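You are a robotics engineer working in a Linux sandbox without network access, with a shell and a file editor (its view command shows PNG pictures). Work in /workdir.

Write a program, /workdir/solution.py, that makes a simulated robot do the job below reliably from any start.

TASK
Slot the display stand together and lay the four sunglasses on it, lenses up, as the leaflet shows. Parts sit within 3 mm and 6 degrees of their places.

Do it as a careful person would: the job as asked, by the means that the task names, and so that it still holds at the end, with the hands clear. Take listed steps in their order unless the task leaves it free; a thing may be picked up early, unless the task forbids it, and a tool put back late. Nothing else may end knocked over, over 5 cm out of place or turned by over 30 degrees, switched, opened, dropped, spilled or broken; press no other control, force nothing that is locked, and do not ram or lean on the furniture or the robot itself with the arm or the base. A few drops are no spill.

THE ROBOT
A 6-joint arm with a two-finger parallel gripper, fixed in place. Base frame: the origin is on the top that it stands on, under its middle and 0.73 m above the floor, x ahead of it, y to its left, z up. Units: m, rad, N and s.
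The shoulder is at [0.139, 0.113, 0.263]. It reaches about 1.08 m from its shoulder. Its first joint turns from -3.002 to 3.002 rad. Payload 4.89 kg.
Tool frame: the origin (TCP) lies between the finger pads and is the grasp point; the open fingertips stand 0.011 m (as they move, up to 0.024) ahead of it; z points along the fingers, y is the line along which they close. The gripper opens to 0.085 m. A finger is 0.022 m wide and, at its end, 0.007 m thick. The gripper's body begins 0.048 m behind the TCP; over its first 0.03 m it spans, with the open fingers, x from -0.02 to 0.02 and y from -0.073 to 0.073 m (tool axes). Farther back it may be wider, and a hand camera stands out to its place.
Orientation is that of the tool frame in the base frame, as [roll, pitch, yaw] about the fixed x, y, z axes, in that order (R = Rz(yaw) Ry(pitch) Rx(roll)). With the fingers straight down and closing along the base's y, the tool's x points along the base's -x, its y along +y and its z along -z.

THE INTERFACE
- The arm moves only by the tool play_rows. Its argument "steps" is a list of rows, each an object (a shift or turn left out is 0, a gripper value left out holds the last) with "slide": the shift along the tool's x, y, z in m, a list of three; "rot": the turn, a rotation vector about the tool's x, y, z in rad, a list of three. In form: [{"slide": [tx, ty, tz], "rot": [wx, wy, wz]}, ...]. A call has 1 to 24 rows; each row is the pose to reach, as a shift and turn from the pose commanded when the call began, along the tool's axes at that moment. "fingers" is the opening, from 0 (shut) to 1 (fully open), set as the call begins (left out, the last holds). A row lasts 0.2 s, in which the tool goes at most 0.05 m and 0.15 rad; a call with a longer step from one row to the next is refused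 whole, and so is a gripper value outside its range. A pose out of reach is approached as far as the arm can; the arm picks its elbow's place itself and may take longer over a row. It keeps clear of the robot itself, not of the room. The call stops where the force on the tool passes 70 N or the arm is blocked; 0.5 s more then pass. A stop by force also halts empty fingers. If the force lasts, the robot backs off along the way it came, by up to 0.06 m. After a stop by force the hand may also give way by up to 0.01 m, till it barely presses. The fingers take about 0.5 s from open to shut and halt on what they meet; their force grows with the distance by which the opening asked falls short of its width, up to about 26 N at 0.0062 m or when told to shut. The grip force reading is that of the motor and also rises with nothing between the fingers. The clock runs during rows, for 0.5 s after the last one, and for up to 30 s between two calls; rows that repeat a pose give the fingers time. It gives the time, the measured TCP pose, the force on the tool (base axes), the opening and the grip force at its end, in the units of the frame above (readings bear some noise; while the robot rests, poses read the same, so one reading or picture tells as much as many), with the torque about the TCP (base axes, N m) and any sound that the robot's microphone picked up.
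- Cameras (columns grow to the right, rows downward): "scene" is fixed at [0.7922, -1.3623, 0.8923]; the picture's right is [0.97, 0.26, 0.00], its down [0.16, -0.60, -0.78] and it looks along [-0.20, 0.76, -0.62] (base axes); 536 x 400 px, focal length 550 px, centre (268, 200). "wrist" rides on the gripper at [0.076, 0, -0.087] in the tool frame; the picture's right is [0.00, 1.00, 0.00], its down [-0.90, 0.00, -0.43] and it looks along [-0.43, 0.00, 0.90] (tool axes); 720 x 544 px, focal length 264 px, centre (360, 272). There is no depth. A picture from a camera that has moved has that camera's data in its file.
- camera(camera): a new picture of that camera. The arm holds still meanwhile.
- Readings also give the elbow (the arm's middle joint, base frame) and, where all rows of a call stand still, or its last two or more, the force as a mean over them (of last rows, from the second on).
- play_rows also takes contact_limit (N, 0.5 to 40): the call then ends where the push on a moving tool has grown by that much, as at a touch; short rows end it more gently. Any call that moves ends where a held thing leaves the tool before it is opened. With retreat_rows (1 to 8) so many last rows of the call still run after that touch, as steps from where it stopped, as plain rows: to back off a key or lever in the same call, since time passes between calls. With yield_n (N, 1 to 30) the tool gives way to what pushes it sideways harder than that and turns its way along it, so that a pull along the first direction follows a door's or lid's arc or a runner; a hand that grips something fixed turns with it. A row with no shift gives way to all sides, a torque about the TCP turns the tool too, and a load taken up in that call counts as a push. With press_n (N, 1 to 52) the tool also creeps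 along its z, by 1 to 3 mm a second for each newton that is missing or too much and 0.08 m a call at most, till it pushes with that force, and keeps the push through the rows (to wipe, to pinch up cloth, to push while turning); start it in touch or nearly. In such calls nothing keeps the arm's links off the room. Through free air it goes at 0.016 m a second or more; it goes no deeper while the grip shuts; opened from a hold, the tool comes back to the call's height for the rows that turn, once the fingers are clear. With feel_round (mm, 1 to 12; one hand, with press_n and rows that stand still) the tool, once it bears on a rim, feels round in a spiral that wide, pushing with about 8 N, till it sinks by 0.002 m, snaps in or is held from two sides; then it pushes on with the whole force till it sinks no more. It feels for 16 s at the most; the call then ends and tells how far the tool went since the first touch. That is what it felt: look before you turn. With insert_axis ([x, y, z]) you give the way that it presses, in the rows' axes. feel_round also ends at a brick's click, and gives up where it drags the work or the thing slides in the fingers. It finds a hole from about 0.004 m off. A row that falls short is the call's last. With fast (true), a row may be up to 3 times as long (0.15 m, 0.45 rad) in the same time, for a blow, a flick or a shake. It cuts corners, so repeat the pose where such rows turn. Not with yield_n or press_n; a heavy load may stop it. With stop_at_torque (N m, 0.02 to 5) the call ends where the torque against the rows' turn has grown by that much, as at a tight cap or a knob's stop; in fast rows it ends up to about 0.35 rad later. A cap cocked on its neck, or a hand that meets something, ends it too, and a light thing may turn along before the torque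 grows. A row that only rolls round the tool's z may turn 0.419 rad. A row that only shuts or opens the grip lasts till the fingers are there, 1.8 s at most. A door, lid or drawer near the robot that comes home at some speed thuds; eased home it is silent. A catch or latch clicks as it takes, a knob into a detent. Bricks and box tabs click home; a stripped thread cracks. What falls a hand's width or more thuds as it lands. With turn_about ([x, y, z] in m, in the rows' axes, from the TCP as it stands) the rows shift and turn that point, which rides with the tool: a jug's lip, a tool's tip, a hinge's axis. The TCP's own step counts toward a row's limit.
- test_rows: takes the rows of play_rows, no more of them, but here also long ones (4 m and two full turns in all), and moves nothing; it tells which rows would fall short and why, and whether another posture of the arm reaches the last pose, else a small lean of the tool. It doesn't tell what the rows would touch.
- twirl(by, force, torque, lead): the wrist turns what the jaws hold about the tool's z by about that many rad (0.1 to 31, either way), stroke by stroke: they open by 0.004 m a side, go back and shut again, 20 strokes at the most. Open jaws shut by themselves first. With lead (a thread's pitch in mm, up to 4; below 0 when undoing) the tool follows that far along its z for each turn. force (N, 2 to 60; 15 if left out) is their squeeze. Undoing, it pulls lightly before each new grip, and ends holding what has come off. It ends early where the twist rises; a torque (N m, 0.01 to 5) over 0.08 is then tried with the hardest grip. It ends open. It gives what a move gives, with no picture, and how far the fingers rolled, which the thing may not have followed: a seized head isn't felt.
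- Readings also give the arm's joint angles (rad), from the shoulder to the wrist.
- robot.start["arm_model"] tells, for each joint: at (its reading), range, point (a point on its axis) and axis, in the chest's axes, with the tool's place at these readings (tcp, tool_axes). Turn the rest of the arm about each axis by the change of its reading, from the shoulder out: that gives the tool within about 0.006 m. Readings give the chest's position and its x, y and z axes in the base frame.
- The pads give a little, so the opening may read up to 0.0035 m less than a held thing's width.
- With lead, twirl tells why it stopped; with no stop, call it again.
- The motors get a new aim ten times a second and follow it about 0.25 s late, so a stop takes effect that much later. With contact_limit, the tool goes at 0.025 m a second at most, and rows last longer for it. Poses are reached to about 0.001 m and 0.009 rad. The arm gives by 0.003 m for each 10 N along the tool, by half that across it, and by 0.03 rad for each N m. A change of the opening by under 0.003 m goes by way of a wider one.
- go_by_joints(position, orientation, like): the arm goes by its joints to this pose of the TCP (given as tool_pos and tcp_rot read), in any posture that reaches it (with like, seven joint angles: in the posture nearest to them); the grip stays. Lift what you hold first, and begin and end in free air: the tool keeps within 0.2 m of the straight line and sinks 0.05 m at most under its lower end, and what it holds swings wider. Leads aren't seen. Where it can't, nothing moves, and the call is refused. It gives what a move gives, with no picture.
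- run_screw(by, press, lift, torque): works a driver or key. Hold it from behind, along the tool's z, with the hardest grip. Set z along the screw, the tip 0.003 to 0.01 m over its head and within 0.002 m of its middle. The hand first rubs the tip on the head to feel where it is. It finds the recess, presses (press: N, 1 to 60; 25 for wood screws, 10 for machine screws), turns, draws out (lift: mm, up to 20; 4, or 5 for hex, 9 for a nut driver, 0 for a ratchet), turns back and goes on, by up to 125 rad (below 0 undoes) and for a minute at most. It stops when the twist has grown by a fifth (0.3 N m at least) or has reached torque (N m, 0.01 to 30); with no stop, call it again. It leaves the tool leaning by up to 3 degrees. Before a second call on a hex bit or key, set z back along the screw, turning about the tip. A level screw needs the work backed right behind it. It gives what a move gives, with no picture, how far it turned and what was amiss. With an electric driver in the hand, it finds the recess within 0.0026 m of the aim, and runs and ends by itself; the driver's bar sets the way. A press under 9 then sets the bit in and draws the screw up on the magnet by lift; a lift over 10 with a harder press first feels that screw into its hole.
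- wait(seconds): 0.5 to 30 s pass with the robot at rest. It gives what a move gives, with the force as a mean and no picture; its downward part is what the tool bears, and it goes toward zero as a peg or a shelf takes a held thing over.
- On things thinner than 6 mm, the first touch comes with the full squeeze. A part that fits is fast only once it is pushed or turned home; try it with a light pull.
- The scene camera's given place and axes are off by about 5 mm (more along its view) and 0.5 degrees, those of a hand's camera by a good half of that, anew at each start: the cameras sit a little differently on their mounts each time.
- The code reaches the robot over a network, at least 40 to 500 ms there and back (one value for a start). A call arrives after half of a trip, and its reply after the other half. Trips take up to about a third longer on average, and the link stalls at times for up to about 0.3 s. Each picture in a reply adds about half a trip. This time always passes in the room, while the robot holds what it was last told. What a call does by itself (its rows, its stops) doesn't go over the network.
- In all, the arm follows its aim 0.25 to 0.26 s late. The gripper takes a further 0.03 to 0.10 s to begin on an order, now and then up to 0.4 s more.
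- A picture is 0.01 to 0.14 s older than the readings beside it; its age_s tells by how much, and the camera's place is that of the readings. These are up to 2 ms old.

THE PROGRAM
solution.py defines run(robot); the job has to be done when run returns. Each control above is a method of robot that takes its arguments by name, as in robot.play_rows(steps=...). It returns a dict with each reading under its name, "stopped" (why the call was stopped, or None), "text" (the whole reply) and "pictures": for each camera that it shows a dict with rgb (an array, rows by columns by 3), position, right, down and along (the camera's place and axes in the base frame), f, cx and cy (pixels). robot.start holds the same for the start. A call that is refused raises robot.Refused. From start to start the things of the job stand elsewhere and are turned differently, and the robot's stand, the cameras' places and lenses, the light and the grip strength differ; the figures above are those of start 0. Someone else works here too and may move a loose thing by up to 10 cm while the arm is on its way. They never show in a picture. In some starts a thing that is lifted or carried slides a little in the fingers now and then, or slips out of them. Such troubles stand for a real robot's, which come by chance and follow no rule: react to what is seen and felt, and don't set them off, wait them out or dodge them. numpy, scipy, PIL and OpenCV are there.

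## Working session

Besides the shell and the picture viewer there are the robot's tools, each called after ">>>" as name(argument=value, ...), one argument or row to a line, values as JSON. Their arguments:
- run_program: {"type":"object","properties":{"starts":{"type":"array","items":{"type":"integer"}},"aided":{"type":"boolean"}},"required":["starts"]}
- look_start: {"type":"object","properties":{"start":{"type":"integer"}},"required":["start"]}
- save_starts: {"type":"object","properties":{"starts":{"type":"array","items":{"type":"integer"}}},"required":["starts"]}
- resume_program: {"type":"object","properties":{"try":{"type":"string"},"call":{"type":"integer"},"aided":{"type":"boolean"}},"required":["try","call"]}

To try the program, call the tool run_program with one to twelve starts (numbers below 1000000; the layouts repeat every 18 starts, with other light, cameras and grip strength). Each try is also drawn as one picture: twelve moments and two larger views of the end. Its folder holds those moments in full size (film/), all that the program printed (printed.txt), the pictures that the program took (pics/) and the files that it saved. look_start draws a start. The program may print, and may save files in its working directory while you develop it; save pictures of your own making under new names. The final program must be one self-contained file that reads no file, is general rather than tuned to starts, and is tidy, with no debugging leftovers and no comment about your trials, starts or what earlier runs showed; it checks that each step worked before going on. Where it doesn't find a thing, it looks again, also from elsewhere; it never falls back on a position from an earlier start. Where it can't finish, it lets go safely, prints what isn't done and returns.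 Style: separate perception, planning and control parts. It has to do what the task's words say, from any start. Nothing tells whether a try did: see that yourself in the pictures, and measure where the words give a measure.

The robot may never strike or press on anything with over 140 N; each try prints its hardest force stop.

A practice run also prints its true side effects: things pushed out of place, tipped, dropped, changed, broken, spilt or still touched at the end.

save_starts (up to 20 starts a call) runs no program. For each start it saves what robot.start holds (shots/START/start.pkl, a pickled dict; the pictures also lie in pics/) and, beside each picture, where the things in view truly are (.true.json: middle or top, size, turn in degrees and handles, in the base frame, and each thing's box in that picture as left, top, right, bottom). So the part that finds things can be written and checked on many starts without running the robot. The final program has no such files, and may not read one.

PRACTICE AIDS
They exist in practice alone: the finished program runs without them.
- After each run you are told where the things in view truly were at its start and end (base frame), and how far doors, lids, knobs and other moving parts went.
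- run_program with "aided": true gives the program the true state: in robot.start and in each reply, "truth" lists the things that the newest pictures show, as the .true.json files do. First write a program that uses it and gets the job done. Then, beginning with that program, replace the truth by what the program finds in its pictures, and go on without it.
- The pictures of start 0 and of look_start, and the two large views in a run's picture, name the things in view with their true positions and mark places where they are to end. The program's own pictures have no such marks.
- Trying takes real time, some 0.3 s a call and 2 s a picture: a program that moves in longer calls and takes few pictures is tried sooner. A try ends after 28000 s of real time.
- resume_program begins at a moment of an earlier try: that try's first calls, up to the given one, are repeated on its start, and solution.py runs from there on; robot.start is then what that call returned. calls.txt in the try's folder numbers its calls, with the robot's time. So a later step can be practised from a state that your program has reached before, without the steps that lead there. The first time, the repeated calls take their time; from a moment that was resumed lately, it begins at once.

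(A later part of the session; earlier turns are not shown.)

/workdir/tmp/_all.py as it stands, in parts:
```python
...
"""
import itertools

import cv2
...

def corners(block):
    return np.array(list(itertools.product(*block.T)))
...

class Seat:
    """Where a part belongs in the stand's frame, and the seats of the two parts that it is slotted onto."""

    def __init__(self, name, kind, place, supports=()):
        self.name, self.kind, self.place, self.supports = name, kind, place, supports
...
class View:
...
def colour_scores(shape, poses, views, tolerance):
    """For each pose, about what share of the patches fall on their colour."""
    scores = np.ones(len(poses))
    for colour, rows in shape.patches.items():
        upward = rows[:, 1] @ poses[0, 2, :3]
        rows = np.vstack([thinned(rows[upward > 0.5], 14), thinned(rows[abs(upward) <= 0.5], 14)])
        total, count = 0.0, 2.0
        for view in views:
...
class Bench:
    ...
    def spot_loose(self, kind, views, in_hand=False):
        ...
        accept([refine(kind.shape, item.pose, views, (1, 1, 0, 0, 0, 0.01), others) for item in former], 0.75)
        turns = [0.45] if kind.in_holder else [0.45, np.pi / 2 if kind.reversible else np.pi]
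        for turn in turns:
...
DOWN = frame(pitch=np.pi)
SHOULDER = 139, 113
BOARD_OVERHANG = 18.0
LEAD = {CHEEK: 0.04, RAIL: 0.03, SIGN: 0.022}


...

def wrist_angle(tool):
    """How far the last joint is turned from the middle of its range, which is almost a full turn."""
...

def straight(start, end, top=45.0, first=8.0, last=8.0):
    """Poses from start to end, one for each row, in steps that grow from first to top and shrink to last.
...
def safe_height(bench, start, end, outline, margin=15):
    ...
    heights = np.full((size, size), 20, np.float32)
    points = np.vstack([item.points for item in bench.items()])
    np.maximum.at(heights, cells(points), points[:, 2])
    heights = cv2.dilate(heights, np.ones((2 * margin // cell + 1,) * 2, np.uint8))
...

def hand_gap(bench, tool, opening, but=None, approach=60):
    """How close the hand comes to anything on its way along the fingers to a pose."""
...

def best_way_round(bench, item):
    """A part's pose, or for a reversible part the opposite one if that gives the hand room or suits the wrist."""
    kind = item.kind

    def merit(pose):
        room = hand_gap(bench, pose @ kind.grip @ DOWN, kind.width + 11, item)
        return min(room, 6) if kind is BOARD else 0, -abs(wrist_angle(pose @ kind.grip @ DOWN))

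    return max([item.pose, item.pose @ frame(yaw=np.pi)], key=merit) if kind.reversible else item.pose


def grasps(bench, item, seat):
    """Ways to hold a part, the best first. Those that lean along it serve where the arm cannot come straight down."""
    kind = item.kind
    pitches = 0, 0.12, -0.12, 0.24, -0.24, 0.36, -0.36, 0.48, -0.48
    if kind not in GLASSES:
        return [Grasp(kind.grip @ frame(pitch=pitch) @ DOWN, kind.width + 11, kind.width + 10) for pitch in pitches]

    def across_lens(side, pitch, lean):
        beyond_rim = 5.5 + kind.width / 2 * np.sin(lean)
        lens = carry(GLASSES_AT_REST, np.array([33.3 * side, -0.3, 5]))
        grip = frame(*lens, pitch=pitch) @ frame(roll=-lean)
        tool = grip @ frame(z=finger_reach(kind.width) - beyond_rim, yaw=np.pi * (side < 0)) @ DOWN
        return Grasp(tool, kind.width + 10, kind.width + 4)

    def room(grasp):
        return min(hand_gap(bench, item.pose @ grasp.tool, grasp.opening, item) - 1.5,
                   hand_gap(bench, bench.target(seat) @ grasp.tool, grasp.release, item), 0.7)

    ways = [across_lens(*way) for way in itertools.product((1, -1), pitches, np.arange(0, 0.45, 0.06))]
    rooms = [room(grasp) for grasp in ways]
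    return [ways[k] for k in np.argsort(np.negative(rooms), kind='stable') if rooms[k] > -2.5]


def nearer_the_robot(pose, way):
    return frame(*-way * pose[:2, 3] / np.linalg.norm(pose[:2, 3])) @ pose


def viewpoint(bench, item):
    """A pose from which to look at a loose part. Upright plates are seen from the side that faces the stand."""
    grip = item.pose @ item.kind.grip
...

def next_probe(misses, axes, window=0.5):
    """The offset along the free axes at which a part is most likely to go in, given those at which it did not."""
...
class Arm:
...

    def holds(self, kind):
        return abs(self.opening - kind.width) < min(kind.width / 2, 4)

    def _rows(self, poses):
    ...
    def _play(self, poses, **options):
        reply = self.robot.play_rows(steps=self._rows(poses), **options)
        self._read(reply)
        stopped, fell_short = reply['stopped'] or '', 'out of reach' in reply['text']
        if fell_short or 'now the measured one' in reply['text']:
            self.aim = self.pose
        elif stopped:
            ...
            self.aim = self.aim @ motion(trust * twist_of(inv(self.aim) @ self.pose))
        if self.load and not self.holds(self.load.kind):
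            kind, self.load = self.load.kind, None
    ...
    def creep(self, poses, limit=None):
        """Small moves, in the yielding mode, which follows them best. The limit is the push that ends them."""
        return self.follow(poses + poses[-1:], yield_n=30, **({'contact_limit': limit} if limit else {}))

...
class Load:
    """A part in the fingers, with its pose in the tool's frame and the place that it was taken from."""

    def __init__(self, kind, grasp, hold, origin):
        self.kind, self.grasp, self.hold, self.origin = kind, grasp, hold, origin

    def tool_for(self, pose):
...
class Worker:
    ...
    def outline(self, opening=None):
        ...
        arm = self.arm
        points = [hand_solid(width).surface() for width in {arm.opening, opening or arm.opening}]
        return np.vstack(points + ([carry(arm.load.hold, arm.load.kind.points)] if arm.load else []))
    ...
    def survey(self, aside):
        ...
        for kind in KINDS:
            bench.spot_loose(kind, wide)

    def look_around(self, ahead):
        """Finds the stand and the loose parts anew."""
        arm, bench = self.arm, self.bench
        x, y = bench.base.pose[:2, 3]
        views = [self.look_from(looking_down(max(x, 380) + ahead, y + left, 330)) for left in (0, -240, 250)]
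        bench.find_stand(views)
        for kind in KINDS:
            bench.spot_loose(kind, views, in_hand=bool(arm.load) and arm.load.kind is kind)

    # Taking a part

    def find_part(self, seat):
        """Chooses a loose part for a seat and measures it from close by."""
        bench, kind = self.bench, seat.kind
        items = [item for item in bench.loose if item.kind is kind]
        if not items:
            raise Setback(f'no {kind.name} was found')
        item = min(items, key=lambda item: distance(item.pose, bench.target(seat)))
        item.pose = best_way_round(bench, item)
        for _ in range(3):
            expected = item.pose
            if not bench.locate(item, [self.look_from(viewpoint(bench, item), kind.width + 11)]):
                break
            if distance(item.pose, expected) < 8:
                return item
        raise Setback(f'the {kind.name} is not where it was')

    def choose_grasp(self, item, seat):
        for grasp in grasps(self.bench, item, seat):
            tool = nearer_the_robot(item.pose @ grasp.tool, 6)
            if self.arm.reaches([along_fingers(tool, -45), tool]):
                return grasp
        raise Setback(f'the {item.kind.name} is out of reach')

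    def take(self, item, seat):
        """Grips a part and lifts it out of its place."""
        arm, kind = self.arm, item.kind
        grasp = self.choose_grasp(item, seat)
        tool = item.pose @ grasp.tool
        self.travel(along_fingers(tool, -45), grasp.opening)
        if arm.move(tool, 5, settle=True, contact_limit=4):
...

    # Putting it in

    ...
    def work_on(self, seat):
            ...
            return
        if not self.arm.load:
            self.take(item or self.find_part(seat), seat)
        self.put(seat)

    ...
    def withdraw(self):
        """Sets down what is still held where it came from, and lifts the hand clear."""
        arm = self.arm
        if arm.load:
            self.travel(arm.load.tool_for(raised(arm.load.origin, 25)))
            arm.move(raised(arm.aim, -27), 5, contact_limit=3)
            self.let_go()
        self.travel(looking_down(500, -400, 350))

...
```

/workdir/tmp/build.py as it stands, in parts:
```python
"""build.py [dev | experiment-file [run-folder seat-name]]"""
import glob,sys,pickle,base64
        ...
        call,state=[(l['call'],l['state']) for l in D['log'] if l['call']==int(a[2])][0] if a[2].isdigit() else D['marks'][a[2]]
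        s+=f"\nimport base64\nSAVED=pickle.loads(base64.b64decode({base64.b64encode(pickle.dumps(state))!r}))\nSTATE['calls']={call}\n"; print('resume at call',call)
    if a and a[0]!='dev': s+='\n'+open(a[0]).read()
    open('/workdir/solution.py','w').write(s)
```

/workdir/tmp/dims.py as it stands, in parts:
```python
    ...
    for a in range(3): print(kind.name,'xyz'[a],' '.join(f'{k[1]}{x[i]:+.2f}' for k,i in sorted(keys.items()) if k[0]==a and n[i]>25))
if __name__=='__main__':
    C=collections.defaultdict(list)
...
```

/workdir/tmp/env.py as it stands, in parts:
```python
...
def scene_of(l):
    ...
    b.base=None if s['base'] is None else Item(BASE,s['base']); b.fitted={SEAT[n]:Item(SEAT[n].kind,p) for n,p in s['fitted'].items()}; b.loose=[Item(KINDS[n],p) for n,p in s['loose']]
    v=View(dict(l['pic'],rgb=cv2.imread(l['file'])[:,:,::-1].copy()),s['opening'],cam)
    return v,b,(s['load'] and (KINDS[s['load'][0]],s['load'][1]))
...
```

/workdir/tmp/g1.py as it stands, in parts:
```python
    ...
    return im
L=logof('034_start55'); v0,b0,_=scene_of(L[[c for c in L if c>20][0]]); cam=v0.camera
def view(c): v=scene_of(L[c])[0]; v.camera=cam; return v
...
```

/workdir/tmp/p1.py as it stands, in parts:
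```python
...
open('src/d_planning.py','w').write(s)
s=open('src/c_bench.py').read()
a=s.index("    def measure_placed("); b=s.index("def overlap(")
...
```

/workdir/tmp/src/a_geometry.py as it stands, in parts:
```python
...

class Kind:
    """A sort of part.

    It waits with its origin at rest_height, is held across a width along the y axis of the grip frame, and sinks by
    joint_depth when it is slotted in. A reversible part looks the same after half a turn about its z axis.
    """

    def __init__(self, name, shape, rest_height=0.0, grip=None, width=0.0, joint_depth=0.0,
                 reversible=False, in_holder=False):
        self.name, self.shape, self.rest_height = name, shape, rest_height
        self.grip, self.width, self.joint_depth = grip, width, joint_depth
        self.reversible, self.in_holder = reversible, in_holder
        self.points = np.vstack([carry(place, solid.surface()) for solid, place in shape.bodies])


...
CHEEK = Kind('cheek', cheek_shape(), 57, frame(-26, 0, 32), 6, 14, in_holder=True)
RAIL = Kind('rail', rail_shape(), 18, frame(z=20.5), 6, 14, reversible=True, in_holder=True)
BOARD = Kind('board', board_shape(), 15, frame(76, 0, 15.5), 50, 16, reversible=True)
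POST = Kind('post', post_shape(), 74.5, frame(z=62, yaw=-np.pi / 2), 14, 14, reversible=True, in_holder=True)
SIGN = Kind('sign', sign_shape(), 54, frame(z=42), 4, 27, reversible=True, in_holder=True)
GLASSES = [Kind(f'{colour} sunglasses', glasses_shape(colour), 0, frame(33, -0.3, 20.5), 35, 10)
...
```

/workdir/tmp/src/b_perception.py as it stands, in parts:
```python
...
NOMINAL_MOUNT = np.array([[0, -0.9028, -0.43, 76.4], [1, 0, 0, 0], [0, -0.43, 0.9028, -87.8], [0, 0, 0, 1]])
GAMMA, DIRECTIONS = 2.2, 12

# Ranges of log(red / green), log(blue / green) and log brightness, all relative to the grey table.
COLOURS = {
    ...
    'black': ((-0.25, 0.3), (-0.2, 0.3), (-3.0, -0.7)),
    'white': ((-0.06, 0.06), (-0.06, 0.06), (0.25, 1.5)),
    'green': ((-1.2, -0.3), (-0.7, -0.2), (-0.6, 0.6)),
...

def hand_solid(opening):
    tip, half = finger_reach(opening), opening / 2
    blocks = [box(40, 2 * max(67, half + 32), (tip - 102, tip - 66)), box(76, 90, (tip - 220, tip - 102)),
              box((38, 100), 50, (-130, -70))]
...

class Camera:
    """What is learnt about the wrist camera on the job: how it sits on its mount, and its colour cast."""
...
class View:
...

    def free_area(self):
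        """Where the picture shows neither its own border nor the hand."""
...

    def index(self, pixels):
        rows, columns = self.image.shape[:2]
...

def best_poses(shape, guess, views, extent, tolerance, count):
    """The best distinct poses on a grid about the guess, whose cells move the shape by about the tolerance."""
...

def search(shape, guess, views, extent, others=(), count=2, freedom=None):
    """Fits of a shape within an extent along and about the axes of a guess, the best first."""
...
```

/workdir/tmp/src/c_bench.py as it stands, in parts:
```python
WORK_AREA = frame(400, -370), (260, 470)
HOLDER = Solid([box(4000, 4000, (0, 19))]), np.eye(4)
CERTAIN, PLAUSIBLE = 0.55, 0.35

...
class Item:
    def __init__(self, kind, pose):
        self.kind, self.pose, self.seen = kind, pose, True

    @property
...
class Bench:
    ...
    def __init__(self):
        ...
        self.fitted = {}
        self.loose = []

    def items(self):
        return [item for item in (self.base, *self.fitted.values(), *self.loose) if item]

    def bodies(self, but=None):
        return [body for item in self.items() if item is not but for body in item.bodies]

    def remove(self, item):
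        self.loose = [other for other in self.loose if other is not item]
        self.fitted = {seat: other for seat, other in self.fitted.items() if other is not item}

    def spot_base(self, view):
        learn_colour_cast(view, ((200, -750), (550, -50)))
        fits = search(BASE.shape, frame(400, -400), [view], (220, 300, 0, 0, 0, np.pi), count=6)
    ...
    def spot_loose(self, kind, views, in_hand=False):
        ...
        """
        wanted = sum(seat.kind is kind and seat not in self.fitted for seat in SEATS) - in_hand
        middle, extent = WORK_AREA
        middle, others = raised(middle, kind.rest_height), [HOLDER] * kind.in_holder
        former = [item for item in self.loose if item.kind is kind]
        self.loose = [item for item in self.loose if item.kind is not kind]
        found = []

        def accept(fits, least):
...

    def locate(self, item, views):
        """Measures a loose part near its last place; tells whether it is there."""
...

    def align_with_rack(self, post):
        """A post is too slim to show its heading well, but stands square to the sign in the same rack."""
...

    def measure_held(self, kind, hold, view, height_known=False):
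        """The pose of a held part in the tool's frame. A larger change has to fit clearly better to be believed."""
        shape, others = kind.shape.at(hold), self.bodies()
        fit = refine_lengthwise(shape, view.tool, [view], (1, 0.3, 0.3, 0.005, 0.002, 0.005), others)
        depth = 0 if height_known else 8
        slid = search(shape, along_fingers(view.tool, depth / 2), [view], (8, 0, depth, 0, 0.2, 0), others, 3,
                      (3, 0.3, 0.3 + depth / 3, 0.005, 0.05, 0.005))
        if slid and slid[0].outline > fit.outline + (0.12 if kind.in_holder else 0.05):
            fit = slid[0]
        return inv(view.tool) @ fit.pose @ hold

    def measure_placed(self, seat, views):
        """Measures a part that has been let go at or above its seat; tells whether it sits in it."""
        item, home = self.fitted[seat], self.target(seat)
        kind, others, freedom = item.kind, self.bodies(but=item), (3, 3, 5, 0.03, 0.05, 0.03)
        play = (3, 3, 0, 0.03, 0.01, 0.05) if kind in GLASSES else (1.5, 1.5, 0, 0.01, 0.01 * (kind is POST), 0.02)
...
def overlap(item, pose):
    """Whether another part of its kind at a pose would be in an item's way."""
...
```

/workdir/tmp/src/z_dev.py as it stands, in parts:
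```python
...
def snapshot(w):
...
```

View /workdir/tmp/a.png

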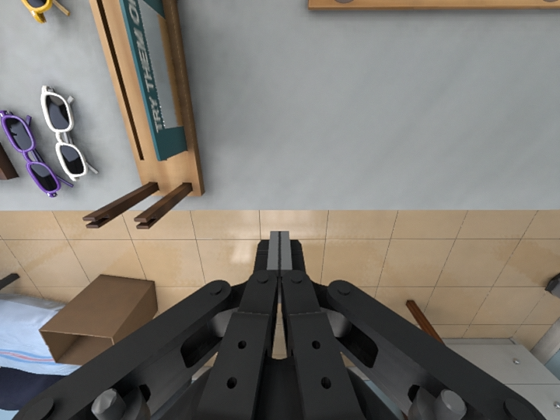

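```bash
cd /workdir/tmp; cp -r src src_034
python3 - <<'E'
from ed import *
sub('a_','''class Kind:
    """A sort of part.

    It waits with its origin at rest_height, is held across a width along the y axis of the grip frame, and sinks by
    joint_depth when it is slotted in. A reversible part looks the same after half a turn about its z axis.
    """

    def __init__(self, name, shape, rest_height=0.0, grip=None, width=0.0, joint_depth=0.0,
                 reversible=False, in_holder=False):
        self.name, self.shape, self.rest_height = name, shape, rest_height
        self.grip, self.width, self.joint_depth = grip, width, joint_depth
        self.reversible, self.in_holder = reversible, in_holder
        self.points = np.vstack([carry(place, solid.surface()) for solid, place in shape.bodies])
''','''HALF_TURNS = {'x': frame(roll=np.pi), 'y': frame(pitch=np.pi), 'z': frame(yaw=np.pi)}


class Kind:
    """A sort of thing.

    A part waits with its origin at rest_height, is held across a width along the y axis of the grip frame, and sinks
    by joint_depth when it is slotted in. It is the same after half a turn about each axis named in symmetry.
    """

    def __init__(self, name, shape, rest_height=0.0, grip=None, width=0.0, joint_depth=0.0, symmetry='',
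                 in_holder=False):
        self.name, self.shape, self.rest_height = name, shape, rest_height
        self.grip, self.width, self.joint_depth, self.in_holder = grip, width, joint_depth, in_holder
        self.turns = [np.eye(4)] + [HALF_TURNS[axis] for axis in symmetry]
        self.points = np.vstack([carry(place, solid.surface()) for solid, place in shape.bodies])
        self.middle = self.points.mean(0)
''')
s=open('src/a_geometry.py').read()
s=s.replace("frame(z=20.5), 6, 14, reversible=True","frame(z=20.5), 6, 14, 'z'").replace("50, 16, reversible=True","50, 16, 'zxy'").replace("14, 14, reversible=True","14, 14, 'z'").replace("4, 27, reversible=True","4, 27, 'z'")
open('src/a_geometry.py','w').write(s)
sub('c_',"np.pi / 2 if kind.reversible else np.pi]","np.pi / 2 if kind is BOARD else np.pi]")
sub('d_',"return max([item.pose, item.pose @ frame(yaw=np.pi)], key=merit) if kind.reversible else item.pose","return max((item.pose @ turn for turn in kind.turns[:2]), key=merit)")
sub('b_','''    scores = np.ones(len(poses))
    for colour, rows in shape.patches.items():
        upward = rows[:, 1] @ poses[0, 2, :3]
        rows = np.vstack([thinned(rows[upward > 0.5], 14), thinned(rows[abs(upward) <= 0.5], 14)])
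''','''    scores, up = np.ones(len(poses)), poses[:, 2, :3].mean(0)
    for colour, rows in shape.patches.items():
        upward = rows[:, 1] @ up
        rows = np.vstack([thinned(rows[upward > 0.5], 14), thinned(rows[abs(upward) <= 0.5], 14)])
''')
E
cat > f1.py <<'E'
from env import *
import copy
def masked(view, bodies):
    other = copy.copy(view)
    other._maps = dict(view._maps, free=view.free_area() & ~view.silhouette(bodies)) if False else {**view._maps, 'free': view.free_area() & ~silhouette(view, bodies)}
    return other
def silhouette(view, bodies):
    mask = np.zeros(view.image.shape[:2], np.uint8)
    for solid, pose in bodies:
        for block in solid.blocks:
            seen = carry(inv(view.pose) @ pose, corners(block))
            if seen[:, 2].min() > 5:
                cv2.fillConvexPoly(mask, cv2.convexHull(view.pixels(seen).astype(np.int32)), 1)
    return cv2.dilate(mask, np.ones((5, 5), np.uint8)) > 0
def scored(function, shape, poses, views, tol):
    return np.concatenate([function(shape, c, views, tol) for c in np.array_split(poses, len(poses) // 4000 + 1)])
def anywhere(kind, views, others):
    shape=kind.shape; rng=np.random.default_rng(0)
    colour=next(iter(shape.patches))
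    P=rng.uniform((100,-850,0),(720,400,130),(600000,3))
    tot=np.zeros(len(P)); cnt=np.zeros(len(P))
    for v in views:
        i=v.index(v.project(P)); s=v.free_area()[i]; tot+=v.colour_match(colour,1)[i]*s; cnt+=s
    w=(tot/(cnt+0.5))**6; print('mass',w.sum().round(),(w>0.1).sum())
    n=40000
    P=P[rng.choice(len(P),n,p=w/w.sum())]
    poses=motion(np.c_[np.zeros((n,3)),Rotation.random(n,random_state=0).as_rotvec()])
    anchors=shape.patches[colour][rng.integers(len(shape.patches[colour]),size=n),0]
    poses[:,:3,3]=P-np.einsum('nij,nj->ni',poses[:,:3,:3],anchors)
    hull=corners(np.array([kind.points.min(0),kind.points.max(0)]))
    lev=np.array([np.linalg.norm(np.delete(kind.points,a,1),axis=1).max() for a in range(3)])
    for tol in (14,10,7,5,3.5,2.5,1.8,1.2):
        low=(poses[:,2,:3]@hull.T).min(1)+poses[:,2,3]
        poses=poses[low>-tol-3]
        sc=scored(colour_scores,shape,poses,views,tol)
        k=np.argsort(-sc)[:4000]; poses,sc=poses[k],sc[k]*np.sqrt(scored(edge_scores,shape,poses[k],views,tol))
        k=np.argsort(-sc)[:200]; best=poses[k]
        print(tol,sc[k[0]].round(2),best[0][:3,3].round(),end='|')
        tw=rng.normal(size=(8000,6))*0.4*tol/np.r_[1,1,1,np.maximum(lev,12)*0.7]
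        poses=np.vstack([best,np.repeat(best,40,0)@motion(tw)])
    fits=[refine(shape,p,views0,(5,5,5,0.2,0.2,0.2),others) for p in best[::25]]
    return sorted(fits,key=lambda f:-f.score)
CASES=[('034_start56',(137,139,141),'rail'),('034_start59',(129,131,133),'rail'),('032_start49',(122,124,126),'rail'),('028_start44',(117,119,121),'rail'),('034_start55',(360,362,364),'white sunglasses'),('034_start58',(428,430,432),'purple sunglasses')]
if __name__=='__main__':
  tiles=[]
  for run,calls,name in CASES:
    L=logof(run); views0=[scene_of(L[c])[0] for c in calls]; b=scene_of(L[[c for c in L if c>calls[-1]][0]])[1]; kind=KINDS[name]
    colour=next(iter(kind.shape.patches))
    known=[x for i in b.items() if colour in i.kind.shape.patches for x in i.bodies]
    views=[masked(v,known) for v in views0]; t=time.time()
    fits=anywhere(kind,views,b.bodies())
    f=fits[0]; mid=carry(f.pose,kind.middle)
    T=min([t for c in calls for t in L[c]['truth'] if name.split()[0] in t['name']],key=lambda t:-t['tilt'])
    print('\n',run,round(time.time()-t,1),[fs(f) for f in fits[:3]],mid.round(1),np.degrees(np.arccos(f.pose[2,2])).round(),T['centre'],T['tilt'])
E
python3 f1.py
```

```text
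mass 961.0 2273
14 0.77 [ 452. -359.   76.]|10 0.78 [ 452. -359.   81.]|7 0.86 [ 452. -353.   77.]|5 0.85 [ 452. -354.   81.]|3.5 0.82 [ 452. -354.   81.]|2.5 0.8 [ 452. -354.   80.]|1.8 0.78 [ 452. -354.   79.]|1.2 0.72 [ 452. -353.   79.]|
 034_start56 2.2 ['0.83,0.82*0.98/609', '0.83,0.82*0.98/609', '0.83,0.82*0.98/609'] [ 451.6 -353.8   78.8] 88.0 [0.452, -0.354, 0.08] 88
mass 935.0 2212
14 0.76 [ 453. -456.   82.]|10 0.83 [ 449. -451.   86.]|7 0.83 [ 451. -454.   87.]|5 0.83 [ 450. -452.   87.]|3.5 0.82 [ 450. -454.   89.]|2.5 0.79 [ 450. -454.   88.]|1.8 0.77 [ 450. -454.   88.]|1.2 0.71 [ 450. -453.   89.]|
 034_start59 2.1 ['0.83,0.81*0.97/600', '0.83,0.81*0.97/600', '0.82,0.81*0.97/600'] [ 450.  -453.5   89. ] 75.0 [0.45, -0.453, 0.089] 74
mass 295.0 836
14 0.75 [ 340. -683.   28.]|10 0.71 [ 339. -691.   27.]|7 0.74 [ 336. -692.   12.]|5 0.74 [ 337. -694.   11.]|3.5 0.71 [ 337. -694.    8.]|2.5 0.67 [ 336. -694.    9.]|1.8 0.63 [ 336. -693.   11.]|1.2 0.58 [ 336. -694.   10.]|
 032_start49 1.9 ['0.88,0.84*0.89/360', '0.87,0.83*0.89/361', '0.81,0.76*0.82/381'] [ 336.4 -692.8    8.5] 90.0 [0.336, -0.693, 0.003] 90
mass 375.0 1016
14 0.76 [ 499. -741.   33.]|10 0.75 [ 505. -749.   20.]|7 0.78 [ 510. -748.   14.]|5 0.79 [ 510. -750.   14.]|3.5 0.77 [ 511. -750.   12.]|2.5 0.76 [ 509. -750.   15.]|1.8 0.74 [ 510. -749.   16.]|1.2 0.69 [ 510. -751.   13.]|
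 028_start44 2.1 ['0.95,0.95*0.84/542', '0.95,0.95*0.84/542', '0.95,0.95*0.84/542'] [ 509.3 -749.7   15.3] 89.0 [0.509, -0.749, 0.015] 90
mass 4586.0 15188
14 0.72 [ 539. -372.   59.]|10 0.68 [ 590. -373.   77.]|7 0.64 [ 556. -399.   54.]|5 0.67 [ 549. -344.   58.]|3.5 0.53 [ 502. -312.  135.]|2.5 0.55 [ 500. -308.  139.]|1.8 0.55 [ 541. -345.   57.]|1.2 0.31 [ 500. -308.  137.]|
 034_start55 2.1 ['0.84,0.83*0.50/221', '0.77,0.75*0.50/215', '0.65,0.64*0.50/206'] [ 581.4 -393.1   71.9] 116.0 [0.567, -0.364, 0.047] 67
mass 302.0 681
14 0.85 [ 360. -451.   86.]|10 0.83 [ 346. -450.   81.]|7 0.84 [ 338. -444.   92.]|5 0.83 [ 348. -450.   86.]|3.5 0.83 [ 344. -446.   88.]|2.5 0.8 [ 345. -446.   89.]|1.8 0.8 [ 348. -447.   88.]|1.2 0.79 [ 346. -446.   88.]|
 034_start58 2.2 ['0.99,0.99*0.91/354', '0.99,0.99*0.91/354', '0.99,0.99*0.91/354'] [ 345.3 -446.9   97.4] 2.0 [0.347, -0.447, 0.101] 5
```

```bash
cd /workdir/tmp; python3 - <<'E'
from ed import *
# ---------- geometry
sub('a_','import itertools\n','import copy\nimport functools\nimport itertools\n')
sub('a_','''def corners(block):''','''def pairs(x, y):
    """The four points that are mirror images of one another."""
    return list(itertools.product((x, -x), (y, -y)))


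def corners(block):''')
sub('a_','''        self.middle = self.points.mean(0)
''','''        self.middle, self.size = self.points.mean(0), np.ptp(self.points, axis=0)
''')
sub('a_','''

class Seat:
''','''

def holder(*blocks):
    return Kind('holder', Shape.plain(Solid(blocks), 'beech'))


# The things in which the parts come, each with the places of its parts.
HOLDERS = {
    holder(box(340, 60, (0, 12))): {RAIL: pairs(86, 18)},
    holder(*(box(340, span(y, 28), (0, 12)) for y in (-40, 40)),
           *(box(span(x, 12), 52, (0, 6)) for x in (-148, 148))): {BOARD: pairs(93, 40)},
    holder(box((-150, 191), (-46, 52), (0, 16))):
        {CHEEK: [(0, -33.5), (0, 2.5)], SIGN: [(18, 38.7)], POST: [(172.7, -28), (172.7, 28)]},
}
TABLE_RIM = Shape.plain(Solid([box((-80, 0), 500, (-0.1, 0))]), 'grey')
TABLE_RIM.edges = TABLE_RIM.edges[TABLE_RIM.edges[:, 0, 0] == 0]


class Seat:
''')
# ---------- perception
sub('b_',"    'white': (","    'grey': ((-0.07, 0.07), (-0.09, 0.09), (-0.9, 0.7)),\n    'white': (")
sub('b_','def hand_solid(opening):','@functools.cache\ndef hand_solid(opening):')
sub('b_','box(76, 90, (tip - 220, tip - 102))','box(76, 90, (tip - 300, tip - 102))')
sub('b_','''class Camera:''','''@functools.cache
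def hand_points(opening):
    return hand_solid(opening).edge_points(8.0)[:, 0]


class Camera:''')
between('b_','    def free_area(self):','    def index(self','''    def covered_by(self, bodies):
        """The pixels that (solid, pose) pairs cover, with a narrow border."""
        covered = np.zeros(self.image.shape[:2], np.uint8)
        for solid, pose in bodies:
            for block in solid.blocks:
                seen = carry(inv(self.pose) @ pose, corners(block))
                if seen[:, 2].min() > 5:
                    cv2.fillConvexPoly(covered, cv2.convexHull(self.pixels(seen).astype(np.int32)), 1)
        return cv2.dilate(covered, np.ones((3, 3), np.uint8)) > 0

    def free_area(self):
        """Where the picture shows neither its own border nor the hand."""
        if 'free' not in self._maps:
            self._maps['free'] = np.pad(~self.covered_by([(self.hand, self.tool)])[5:-5, 5:-5], 5)
        return self._maps['free']

    def without(self, bodies):
        """The same view, with what some bodies cover left out."""
        view = copy.copy(self)
        view._maps = {**self._maps, 'free': self.free_area() & ~self.covered_by(bodies)}
        return view

''')
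between('b_','def best_poses(','def search(','''def scored(function, shape, poses, views, tolerance):
    chunks = np.array_split(poses, len(poses) // 4000 + 1)
    return np.concatenate([function(shape, chunk, views, tolerance) for chunk in chunks])


def unit_twist(shape, least_lever):
    """The shifts and turns that each move a shape by about a millimetre."""
    levers = [np.linalg.norm(np.delete(shape.edges[:, 0], axis, 1), axis=1).max() for axis in range(3)]
    return 1 / np.r_[1, 1, 1, np.maximum(levers, least_lever) * 0.7]


def best_poses(shape, guess, views, extent, tolerance, count):
    """The best distinct poses on a grid about the guess, whose cells move the shape by about the tolerance."""
    cell = tolerance * unit_twist(shape, 40)
    axes = [np.linspace(-size, size, 2 * int(np.ceil(size / step)) + 1) for size, step in zip(extent, cell)]
    twists = np.stack(np.meshgrid(*axes), -1).reshape(-1, 6)
    scores = scored(colour_scores, shape, guess @ motion(twists), views, tolerance)
    keep = np.argsort(-scores)[:max((scores > 0.5).sum(), 2000)]
    twists = twists[keep]
    scores = np.sqrt(scores[keep]) * scored(edge_scores, shape, guess @ motion(twists), views, tolerance)
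    found = []
    while len(found) < count and scores.max() > 0:
        best = twists[scores.argmax()]
        found.append(guess @ motion(best))
        scores[(abs(twists - best) < 2.5 * cell).all(1)] = 0
    return found, cell * (np.array(extent) > 0)


''')
open('src/b_perception.py','a').write('''

def poses_on_colour(shape, views, region, rng, count=40000):
    """Random poses that put some patch of a shape at a spot in a region that has its colour in all the views."""
    colour, patches = next(iter(shape.patches.items()))
    spots = rng.uniform(*region, (15 * count, 3))
    matches, sightings = 0.0, 0.5
    for view in views:
        index = view.index(view.project(spots))
        shown = view.free_area()[index]
        matches, sightings = matches + view.colour_match(colour, 1)[index] * shown, sightings + shown
    odds = (matches / sightings) ** 6 + 1e-12
    poses = motion(np.c_[np.zeros((count, 3)), Rotation.from_quat(rng.normal(size=(count, 4))).as_rotvec()])
    anchors = (poses[:, :3, :3] @ rng.choice(patches[:, 0], count)[..., None])[..., 0]
    poses[:, :3, 3] = rng.choice(spots, count, p=odds / odds.sum()) - anchors
    return poses


def search_any_way_up(shape, views, region, alike, others):
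    """Fits of a shape that lies anyhow in a region, the best first. Alike are known bodies of the same colour.

    The best of many random poses are varied again and again, each time by less.
    """
    rng, masked = np.random.default_rng(0), [view.without(alike) for view in views]
    poses, outline = poses_on_colour(shape, masked, region, rng), thinned(shape.edges[:, 0], 60)
    for tolerance in 14 * 0.7 ** np.arange(8):
        lowest = (poses[:, 2, :3] @ outline.T).min(1) + poses[:, 2, 3]
        scores = scored(colour_scores, shape, poses, masked, tolerance) * (lowest > -tolerance - 3)
        keep = np.argsort(-scores)[:4000]
        scores = scores[keep] * np.sqrt(scored(edge_scores, shape, poses[keep], masked, tolerance))
        best = poses[keep[np.argsort(-scores)[:200]]]
        twists = 0.4 * tolerance * unit_twist(shape, 12) * rng.normal(size=(40 * len(best), 6))
        poses = np.vstack([best, np.repeat(best, 40, 0) @ motion(twists)])
    fits = [refine(shape, pose, views, ANY_WAY, others) for pose in best[::25]]
    return sorted(fits, key=lambda fit: -fit.score)
''')
sub('b_','GAMMA, DIRECTIONS = 2.2, 12\n','GAMMA, DIRECTIONS = 2.2, 12\nANY_WAY = 5, 5, 5, 0.2, 0.2, 0.2\n')
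# ---------- bench
sub('c_','''HOLDER = Solid([box(4000, 4000, (0, 19))]), np.eye(4)
''','''WORK_SPACE = box((100, 720), (-880, 450), (0, 130))
HOLDER_LEVEL = Solid([box(4000, 4000, (0, 19))]), np.eye(4)
''')
s=open('src/c_bench.py').read().replace('[HOLDER]','[HOLDER_LEVEL]'); open('src/c_bench.py','w').write(s)
sub('c_','''    def __init__(self, kind, pose):
        self.kind, self.pose, self.seen = kind, pose, True
''','''    """A thing at a pose. A part is astray when it has fallen or been laid down, and may then lie any way up."""

    def __init__(self, kind, pose, astray=False):
        self.kind, self.pose, self.astray, self.seen = kind, pose, astray, True

    @property
    def middle(self):
        return carry(self.pose, self.kind.middle)

    @property
    def lengthwise(self):
        """A level frame at its middle, with x along its length."""
        x, y, _ = self.pose[:3, self.kind.size.argmax()]
        return frame(*self.middle, yaw=np.arctan2(y, x))
''')
sub('c_','''        self.loose = []

    def items(self):
        return [item for item in (self.base, *self.fitted.values(), *self.loose) if item]
''','''        self.loose = []
        self.holders = []
        self.layby = None

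    def items(self):
        return [item for item in (self.base, *self.fitted.values(), *self.loose, *self.holders) if item]

    def points(self, but=None):
        return np.vstack([item.points for item in self.items() if item is not but])

    def missing(self, kind):
        """How many parts of a kind are neither fitted nor known to lie somewhere."""
        return sum(seat.kind is kind for seat in SEATS) - sum(item.kind is kind for item in self.items())
''')
sub('c_','''        wanted = sum(seat.kind is kind and seat not in self.fitted for seat in SEATS) - in_hand
''','')
sub('c_','''        former = [item for item in self.loose if item.kind is kind]
        self.loose = [item for item in self.loose if item.kind is not kind]
        found = []
''','''        former = [item for item in self.loose if item.kind is kind and not item.astray]
        self.loose = [item for item in self.loose if item.kind is not kind]
        wanted, found = self.missing(kind) - in_hand, []
''')
sub('c_','''    def locate(self, item, views):''','''    def spot_fallen(self, kind, views):
        """Looks for one more part of a kind, which may lie anywhere and any way up."""
        colour = next(iter(kind.shape.patches))
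        alike = [body for item in self.items() if colour in item.kind.shape.patches for body in item.bodies]
        fit = search_any_way_up(kind.shape, views, WORK_SPACE, alike, self.bodies())[0]
        if fit.good(CERTAIN):
            self.loose.append(Item(kind, fit.pose, astray=True))

    def infer_holders(self):
        """Each holder lies where it accounts for the most parts."""
        for kind, places in HOLDERS.items():
            parts = [item for item in self.loose if item.kind in places]

            def votes(pose):
                return sum(np.linalg.norm((inv(pose) @ part.pose)[:2, 3] - places[part.kind], axis=1).min() < 4
                           for part in parts)

            poses = [frame(*part.pose[:2, 3], yaw=heading(part.pose) + turn) @ frame(-x, -y)
                     for part in parts for x, y in places[part.kind] for turn in (0, np.pi)]
            self.holders += [Item(kind, max(poses, key=votes))] if poses else []

    def spot_layby(self, view):
        """Finds the table's front edge, and the bare stretch along it that is nearest to the stand.

        The lay-by's frame has its origin on the edge, and x pointing out over the floor.
        """
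        fits = search(TABLE_RIM, frame(*view.tool[:2, 3]), [view], (200, 0, 0, 0, 0, 0.2), self.bodies(), 4)
        edges = [fit.pose for fit in fits if fit.good(CERTAIN)]
        area = np.array(list(itertools.product(range(-230, -10, 5), range(-150, 151, 5), [0])))
        for edge, along in itertools.product(sorted(edges, key=lambda edge: -edge[0, 3]), range(-200, 300, 10)):
            points = carry(edge @ frame(y=along), area)
            shown = view.visible(points, [])
            bare = view.colour_match('grey')[view.index(view.project(points[shown]))]
            if shown.mean() > 0.7 and bare.mean() > 0.97:
                self.layby = edge @ frame(y=along + 20)
                return
        raise Setback('there is no room to lay a part down')

    def examine(self, item, views):
        """Measures a part that is astray; tells whether it is there. Its ends or sides may have been mixed up."""
        kind, others = item.kind, self.bodies(but=item)
        middle = frame(*kind.points.min(0) + kind.size / 2)
        turns = [np.eye(4), *HALF_TURNS.values()]
        turns += [turn @ frame(yaw=np.pi / 2) for turn in turns if kind is POST]
        found = search(kind.shape.at(inv(item.lengthwise) @ item.pose), item.lengthwise, views,
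                       (12, 12, 8, 0, 0, 0.08), others, 2, ANY_WAY)
        guesses = [item.pose] + [fit.pose @ inv(item.lengthwise) @ item.pose for fit in found[:1]]
        fits = [refine(kind.shape, guess @ middle @ turn @ inv(middle), views, ANY_WAY, others, (5, 3, 2, 1.5))
                for guess in guesses for turn in turns]
        fit = max(fits, key=lambda fit: fit.score)
        if fit.good(CERTAIN):
            item.pose = fit.pose
        return fit.good(CERTAIN)

    def locate(self, item, views):''')
between('c_','    def measure_held(','    def measure_placed','''    def measure_held(self, kind, hold, view, height_known=False):
        """The pose of a held part in the tool's frame. A larger change has to fit clearly better to be believed.

        Parts that are held above their middle may slide in the fingers, the others may also tip.
        """
        shape, others = kind.shape.at(hold), self.bodies()
        fit = refine_lengthwise(shape, view.tool, [view], (1, 0.3, 0.3, 0.005, 0.002, 0.005), others)
        depth, tip = 0 if height_known else 8, 0 if kind.in_holder else 0.2
        slid = search(shape, along_fingers(view.tool, depth / 2), [view], (8, 0, depth, 0, tip, 0), others, 3,
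                      (3, 0.3, 0.3 + depth / 3, 0.005, 0.002 + tip / 4, 0.005))
        if slid and slid[0].outline > fit.outline + (0.12 if kind.in_holder else 0.05):
            fit = slid[0]
        return inv(view.tool) @ fit.pose @ hold

''')
sub('c_','''    low, high = item.kind.points.min(0), item.kind.points.max(0)
    return (abs((inv(item.pose) @ pose)[:3, 3]) < 0.8 * (high - low) + 10).all()''','''    return (abs((inv(item.pose) @ pose)[:3, 3]) < 0.8 * item.kind.size + 10).all()''')
# ---------- planning
sub('d_','SHOULDER = 139, 113\n','FIRST_AXIS, WRIST_OFFSET, WRIST_LENGTH, WRIST_REACH = (60, 0), 133, 242, 800\n')
between('d_','def wrist_angle(tool):','def straight(','''def wrist_place(tool):
    """Where the wrist is, seen from above and counted from the first joint; also for many poses at once."""
    return tool[..., :2, 3] - WRIST_LENGTH * tool[..., :2, 2] - FIRST_AXIS


def bearing(tool):
    x, y = wrist_place(tool)
    return np.arctan2(y, x) - np.arctan2(WRIST_OFFSET, np.sqrt(max(x * x + y * y - WRIST_OFFSET ** 2, 0)))


def wrist_angle(tool):
    """How far the last joint is turned from the middle of its range, which is almost a full turn."""
    return np.arctan2(*(frame(yaw=-bearing(tool)) @ tool @ DOWN)[1, :2])


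def tilt_of(tool):
    return np.arccos(np.clip(-tool[..., 2, 2], -1, 1))


''')
sub('d_','''    points = np.vstack([item.points for item in bench.items()])
    np.maximum''','''    points = bench.points()
    np.maximum''')
between('d_','def hand_gap(','def best_way_round','''def hand_gap(obstacles, tool, opening):
    """How close the hand comes to some points on its way along the fingers to a pose."""
    points = carry(inv(tool), obstacles)
    points = points[(abs(points[:, :2]) < (110, 85)).all(1) & (points[:, 2] < 45)]
    hand = hand_solid(opening)
    return min(hand.gap_to(points + (0, 0, back)) for back in (0, 15, 30, 50)) if len(points) else 20.0


def clears_table(bench, tools, grasp):
    """Whether the hand stays above the table or beyond its front edge; also for many poses at once."""
    points = np.vstack([hand_points(grasp.width), hand_points(grasp.opening)])
    local = inv(frame(5000) if bench.layby is None else bench.layby) @ tools
    beyond, above = (local[..., axis, :3] @ points.T + local[..., axis, 3:] for axis in (0, 2))
    return ((beyond > 4) | (above > 0.6)).all(-1)


class Grasp:
    """The tool's pose in a part's frame, the width gripped, and the openings to go round it and to let it go.

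    With a final grasp the part can go into its seat. The cost says how much is still to do after any other.
    """

    def __init__(self, tool, width, opening, release, final=True, cost=0.0):
        self.tool, self.width, self.opening, self.release = tool, width, width + opening, width + release
        self.final, self.cost = final, cost


''')
between('d_','def best_way_round','def nearer_the_robot','''def best_way_round(bench, item):
    """A part's pose, or for a reversible part the opposite one if that gives the hand room or suits the wrist."""
    kind, obstacles = item.kind, bench.points(but=item)

    def merit(pose):
        room = hand_gap(obstacles, pose @ kind.grip @ DOWN, kind.width + 11)
        return min(room, 5) if kind is BOARD else 0, -abs(wrist_angle(pose @ kind.grip @ DOWN))

    return max((item.pose @ turn for turn in kind.turns[:2]), key=merit)


def final_grasps(bench, seat):
    """Ways to hold a part for its seat. Those that lean along it serve where the arm cannot come straight down."""
    kind = seat.kind
    pitches = 0, 0.12, -0.12, 0.24, -0.24, 0.36, -0.36, 0.48, -0.48
    if kind not in GLASSES:
        return [Grasp(raised(kind.grip, rise) @ frame(pitch=pitch) @ DOWN, kind.width, 11, 10, cost=rise / 20)
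                for pitch in pitches for rise in (0, 4)[:1 + (kind is BOARD)]]

    def across_lens(side, pitch, lean):
        beyond_rim = 5.5 + kind.width / 2 * np.sin(lean)
        grip = frame(*carry(GLASSES_AT_REST, np.array([33.3 * side, -0.3, 5])), pitch=pitch) @ frame(roll=-lean)
        tool = grip @ frame(z=finger_reach(kind.width) - beyond_rim, yaw=np.pi * (side < 0)) @ DOWN
        grasp = Grasp(tool, kind.width, 10, 4)
        grasp.cost = max(0.7 - hand_gap(stand, target @ tool, grasp.release), 0) + 0.3 * (side < 0)
        return grasp

    target, stand = bench.target(seat), bench.points(but=bench.fitted.get(seat))
    grasps = [across_lens(*way) for way in itertools.product((1, -1), pitches, np.arange(0, 0.45, 0.06))]
    return [grasp for grasp in grasps if grasp.cost < 3]


def pinch_spots(kind):
    """Frames whose y axis runs across a part where the fingers can hold it, each with the width there."""
    def along_y(width, *spots):
        return [(frame(*spot), width) for spot in spots]

    def along_z(width, *spots):
        return [(frame(*spot, roll=np.pi / 2), width) for spot in spots]

    if kind in GLASSES:
        return [(GLASSES_AT_REST @ place, width) for place, width in along_y(35, (33.3, -0.3, 3), (-33.3, -0.3, 3))]
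    return {
        CHEEK: along_z(61.5, (TAB_X - STEP_DEPTH, 0, -22.25)) + along_z(39.5, (TAB_X, 0, -33.25))
        + along_y(6, (-26, 0, 10), (-100, 0, 32), (-117, 0, 0), (-26, 0, -42), (115, 0, -36)),
        RAIL: along_z(28, (64, 0, 0), (34, 0, 0), (0, 0, 0)) + along_y(6, (0, 0, 0), (64, 0, 0)),
        BOARD: along_y(50, (0, 0, 0), (30, 0, 0), (64, 0, 0)) + along_z(6, (66, 0, 0), (0, 14, 0)),
        POST: [(frame(z=z, yaw=yaw), 14) for z in (40, 0, -50) for yaw in (0, np.pi / 2)],
        SIGN: along_y(4, (0, 0, 39), (80, 0, 39), (83, 0, 0), (45, 0, -39)),
    }[kind]


@functools.cache
def pinches(kind):
    """Ways to hold a part from any side. The nearer they come to being from its top, the less they cost."""
    grasps = []
    for (rank, (place, width)), side, depth, flip in itertools.product(
            enumerate(pinch_spots(kind)), np.radians(np.arange(0, 360, 15)), (11, 6, 1.8, 0.5), (0, np.pi)):
        tool = place @ frame(pitch=side) @ frame(z=depth - finger_reach(width), yaw=flip)
        if hand_gap(kind.points, tool, width + 7) > 1:
            cost = 1 + tilt_of(tool) + 0.1 * rank - depth / 60
            grasps.append(Grasp(tool, width, 7, 10, final=False, cost=cost))
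    return grasps


def by_cost(poses, grasps, most_tilt):
    """The pairs of one of a part's poses and a grasp that the arm may manage, as (cost, pose, grasp), cheapest first."""
    tools = np.array(poses)[:, None] @ np.array([grasp.tool for grasp in grasps])
    costs = 0.7 * tilt_of(tools) + [grasp.cost for grasp in grasps]
    possible = (tilt_of(tools) < most_tilt) & (np.linalg.norm(wrist_place(tools), axis=-1) < WRIST_REACH + 100)
    pairs = sorted(zip(*np.nonzero(possible)), key=lambda pair: costs[pair])
    return [(costs[i, k], poses[i], grasps[k]) for i, k in pairs]


def ways_to_take(bench, item, finals, most_tilt):
    """Yields a part's pose and a grasp for which the hand has room, as (cost, pose, grasp), the cheapest first."""
    kind, obstacles = item.kind, bench.points(but=item)
    poses = [item.pose @ turn for turn in kind.turns] if item.astray else [item.pose]
    for cost, pose, grasp in by_cost(poses, finals + pinches(kind), most_tilt):
        tool = pose @ grasp.tool
        made_for_it = grasp.final and not item.astray and kind not in GLASSES
        if made_for_it or clears_table(bench, tool, grasp) and hand_gap(obstacles, tool, grasp.opening) > 0.6:
            yield cost, pose, grasp


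def resting_poses(bench, kind):
    """Yields poses at the lay-by in which a part stands upright or lies flat, and how far inside the edge it is."""
    quarter = np.pi / 2
    faces = [np.eye(4), HALF_TURNS['x']] + [frame(roll=s * quarter) for s in (1, -1)] \\
        + [frame(pitch=s * quarter) for s in (1, -1)]
    for face in faces:
        points = carry(face, kind.points)
        if face is faces[0] or np.ptp(points[:, 2]) < kind.size.min() + 1:
            centred = frame(*-points.mean(0)[:2], -points[:, 2].min() * (kind not in GLASSES or face is not faces[0]))
            for inside, yaw in itertools.product((120, 35, 20, 10), np.radians(np.arange(0, 360, 10))):
                yield bench.layby @ frame(-inside, yaw=yaw) @ centred @ face, inside


def layovers(bench, load, finals):
    """Where to lay a held part so that it can be taken in a better way, as (pose, next tool pose), the best first.

    With the gripped end out over the table's edge, the hand can lie level.
    """
    plans = []
    for pose, inside in resting_poses(bench, load.kind):
        tool = load.tool_for(pose)
        if comfortable(tool) and clears_table(bench, tool, load.grasp):
            options = by_cost([pose @ turn for turn in load.kind.turns], finals + pinches(load.kind), LEVEL)
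            for cost, turned, grasp in options:
                if cost > load.grasp.cost + 0.7 * LEVEL:
                    break
                following = turned @ grasp.tool
                if comfortable(following) and clears_table(bench, following, grasp):
                    cost += 0.7 * tilt_of(tool) + 6 / inside + (abs(wrist_angle(tool)) + abs(wrist_angle(following))) / 50
                    plans.append((cost, pose, following))
                    break
    obstacles = bench.points()
    return ((pose, following) for _, pose, following in sorted(plans, key=lambda plan: plan[0])
            if hand_gap(obstacles, load.tool_for(pose), load.grasp.release) > 15)


def comfortable(tool):
    """Whether a pose keeps the arm from being stretched, and the wrist from its stops and from lying straight."""
    sideways = (frame(yaw=-bearing(tool)) @ tool)[1, 2]
    return (tilt_of(tool) < LEVEL and np.linalg.norm(wrist_place(along_fingers(tool, -45))) < WRIST_REACH
            and abs(sideways) < 0.95 and abs(wrist_angle(tool)) < 2.8)


def part_gap(item, pose, obstacles):
    return min(solid.gap_to(carry(inv(place), obstacles)) for solid, place in item.kind.shape.bodies_at(pose))


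def slides(bench, item):
    """Yields the poses to which a part can be slid along or across itself, the nearest first."""
    obstacles = bench.points(but=item)
    angles = heading(item.lengthwise) + np.r_[np.add.outer((0, np.pi), (0, 0.05, -0.05)).ravel(), np.pi / 2, -np.pi / 2]
    yield item.pose
    for way in range(5, 330, 5):
        poses = {angle: frame(way * np.cos(angle), way * np.sin(angle)) @ item.pose for angle in angles}
        angles = [angle for angle, pose in poses.items() if part_gap(item, pose, obstacles) > -1.5]
        yield from (poses[angle] for angle in angles)


def way_out(bench, item):
    """The shift that gets a gripped part from under whatever overhangs it."""
    obstacles = bench.points(but=item)
    free = (pose for pose in slides(bench, item)
            if all(part_gap(item, raised(pose, height), obstacles) > -1.5 for height in range(4, 30, 4)))
    return next(free, item.pose) @ inv(item.pose)


def drag_for(bench, item, finals):
    """The poses of the shut fingers at the start and at the end of dragging a part to where it can be gripped."""
    obstacles, level = bench.points(but=item), item.lengthwise
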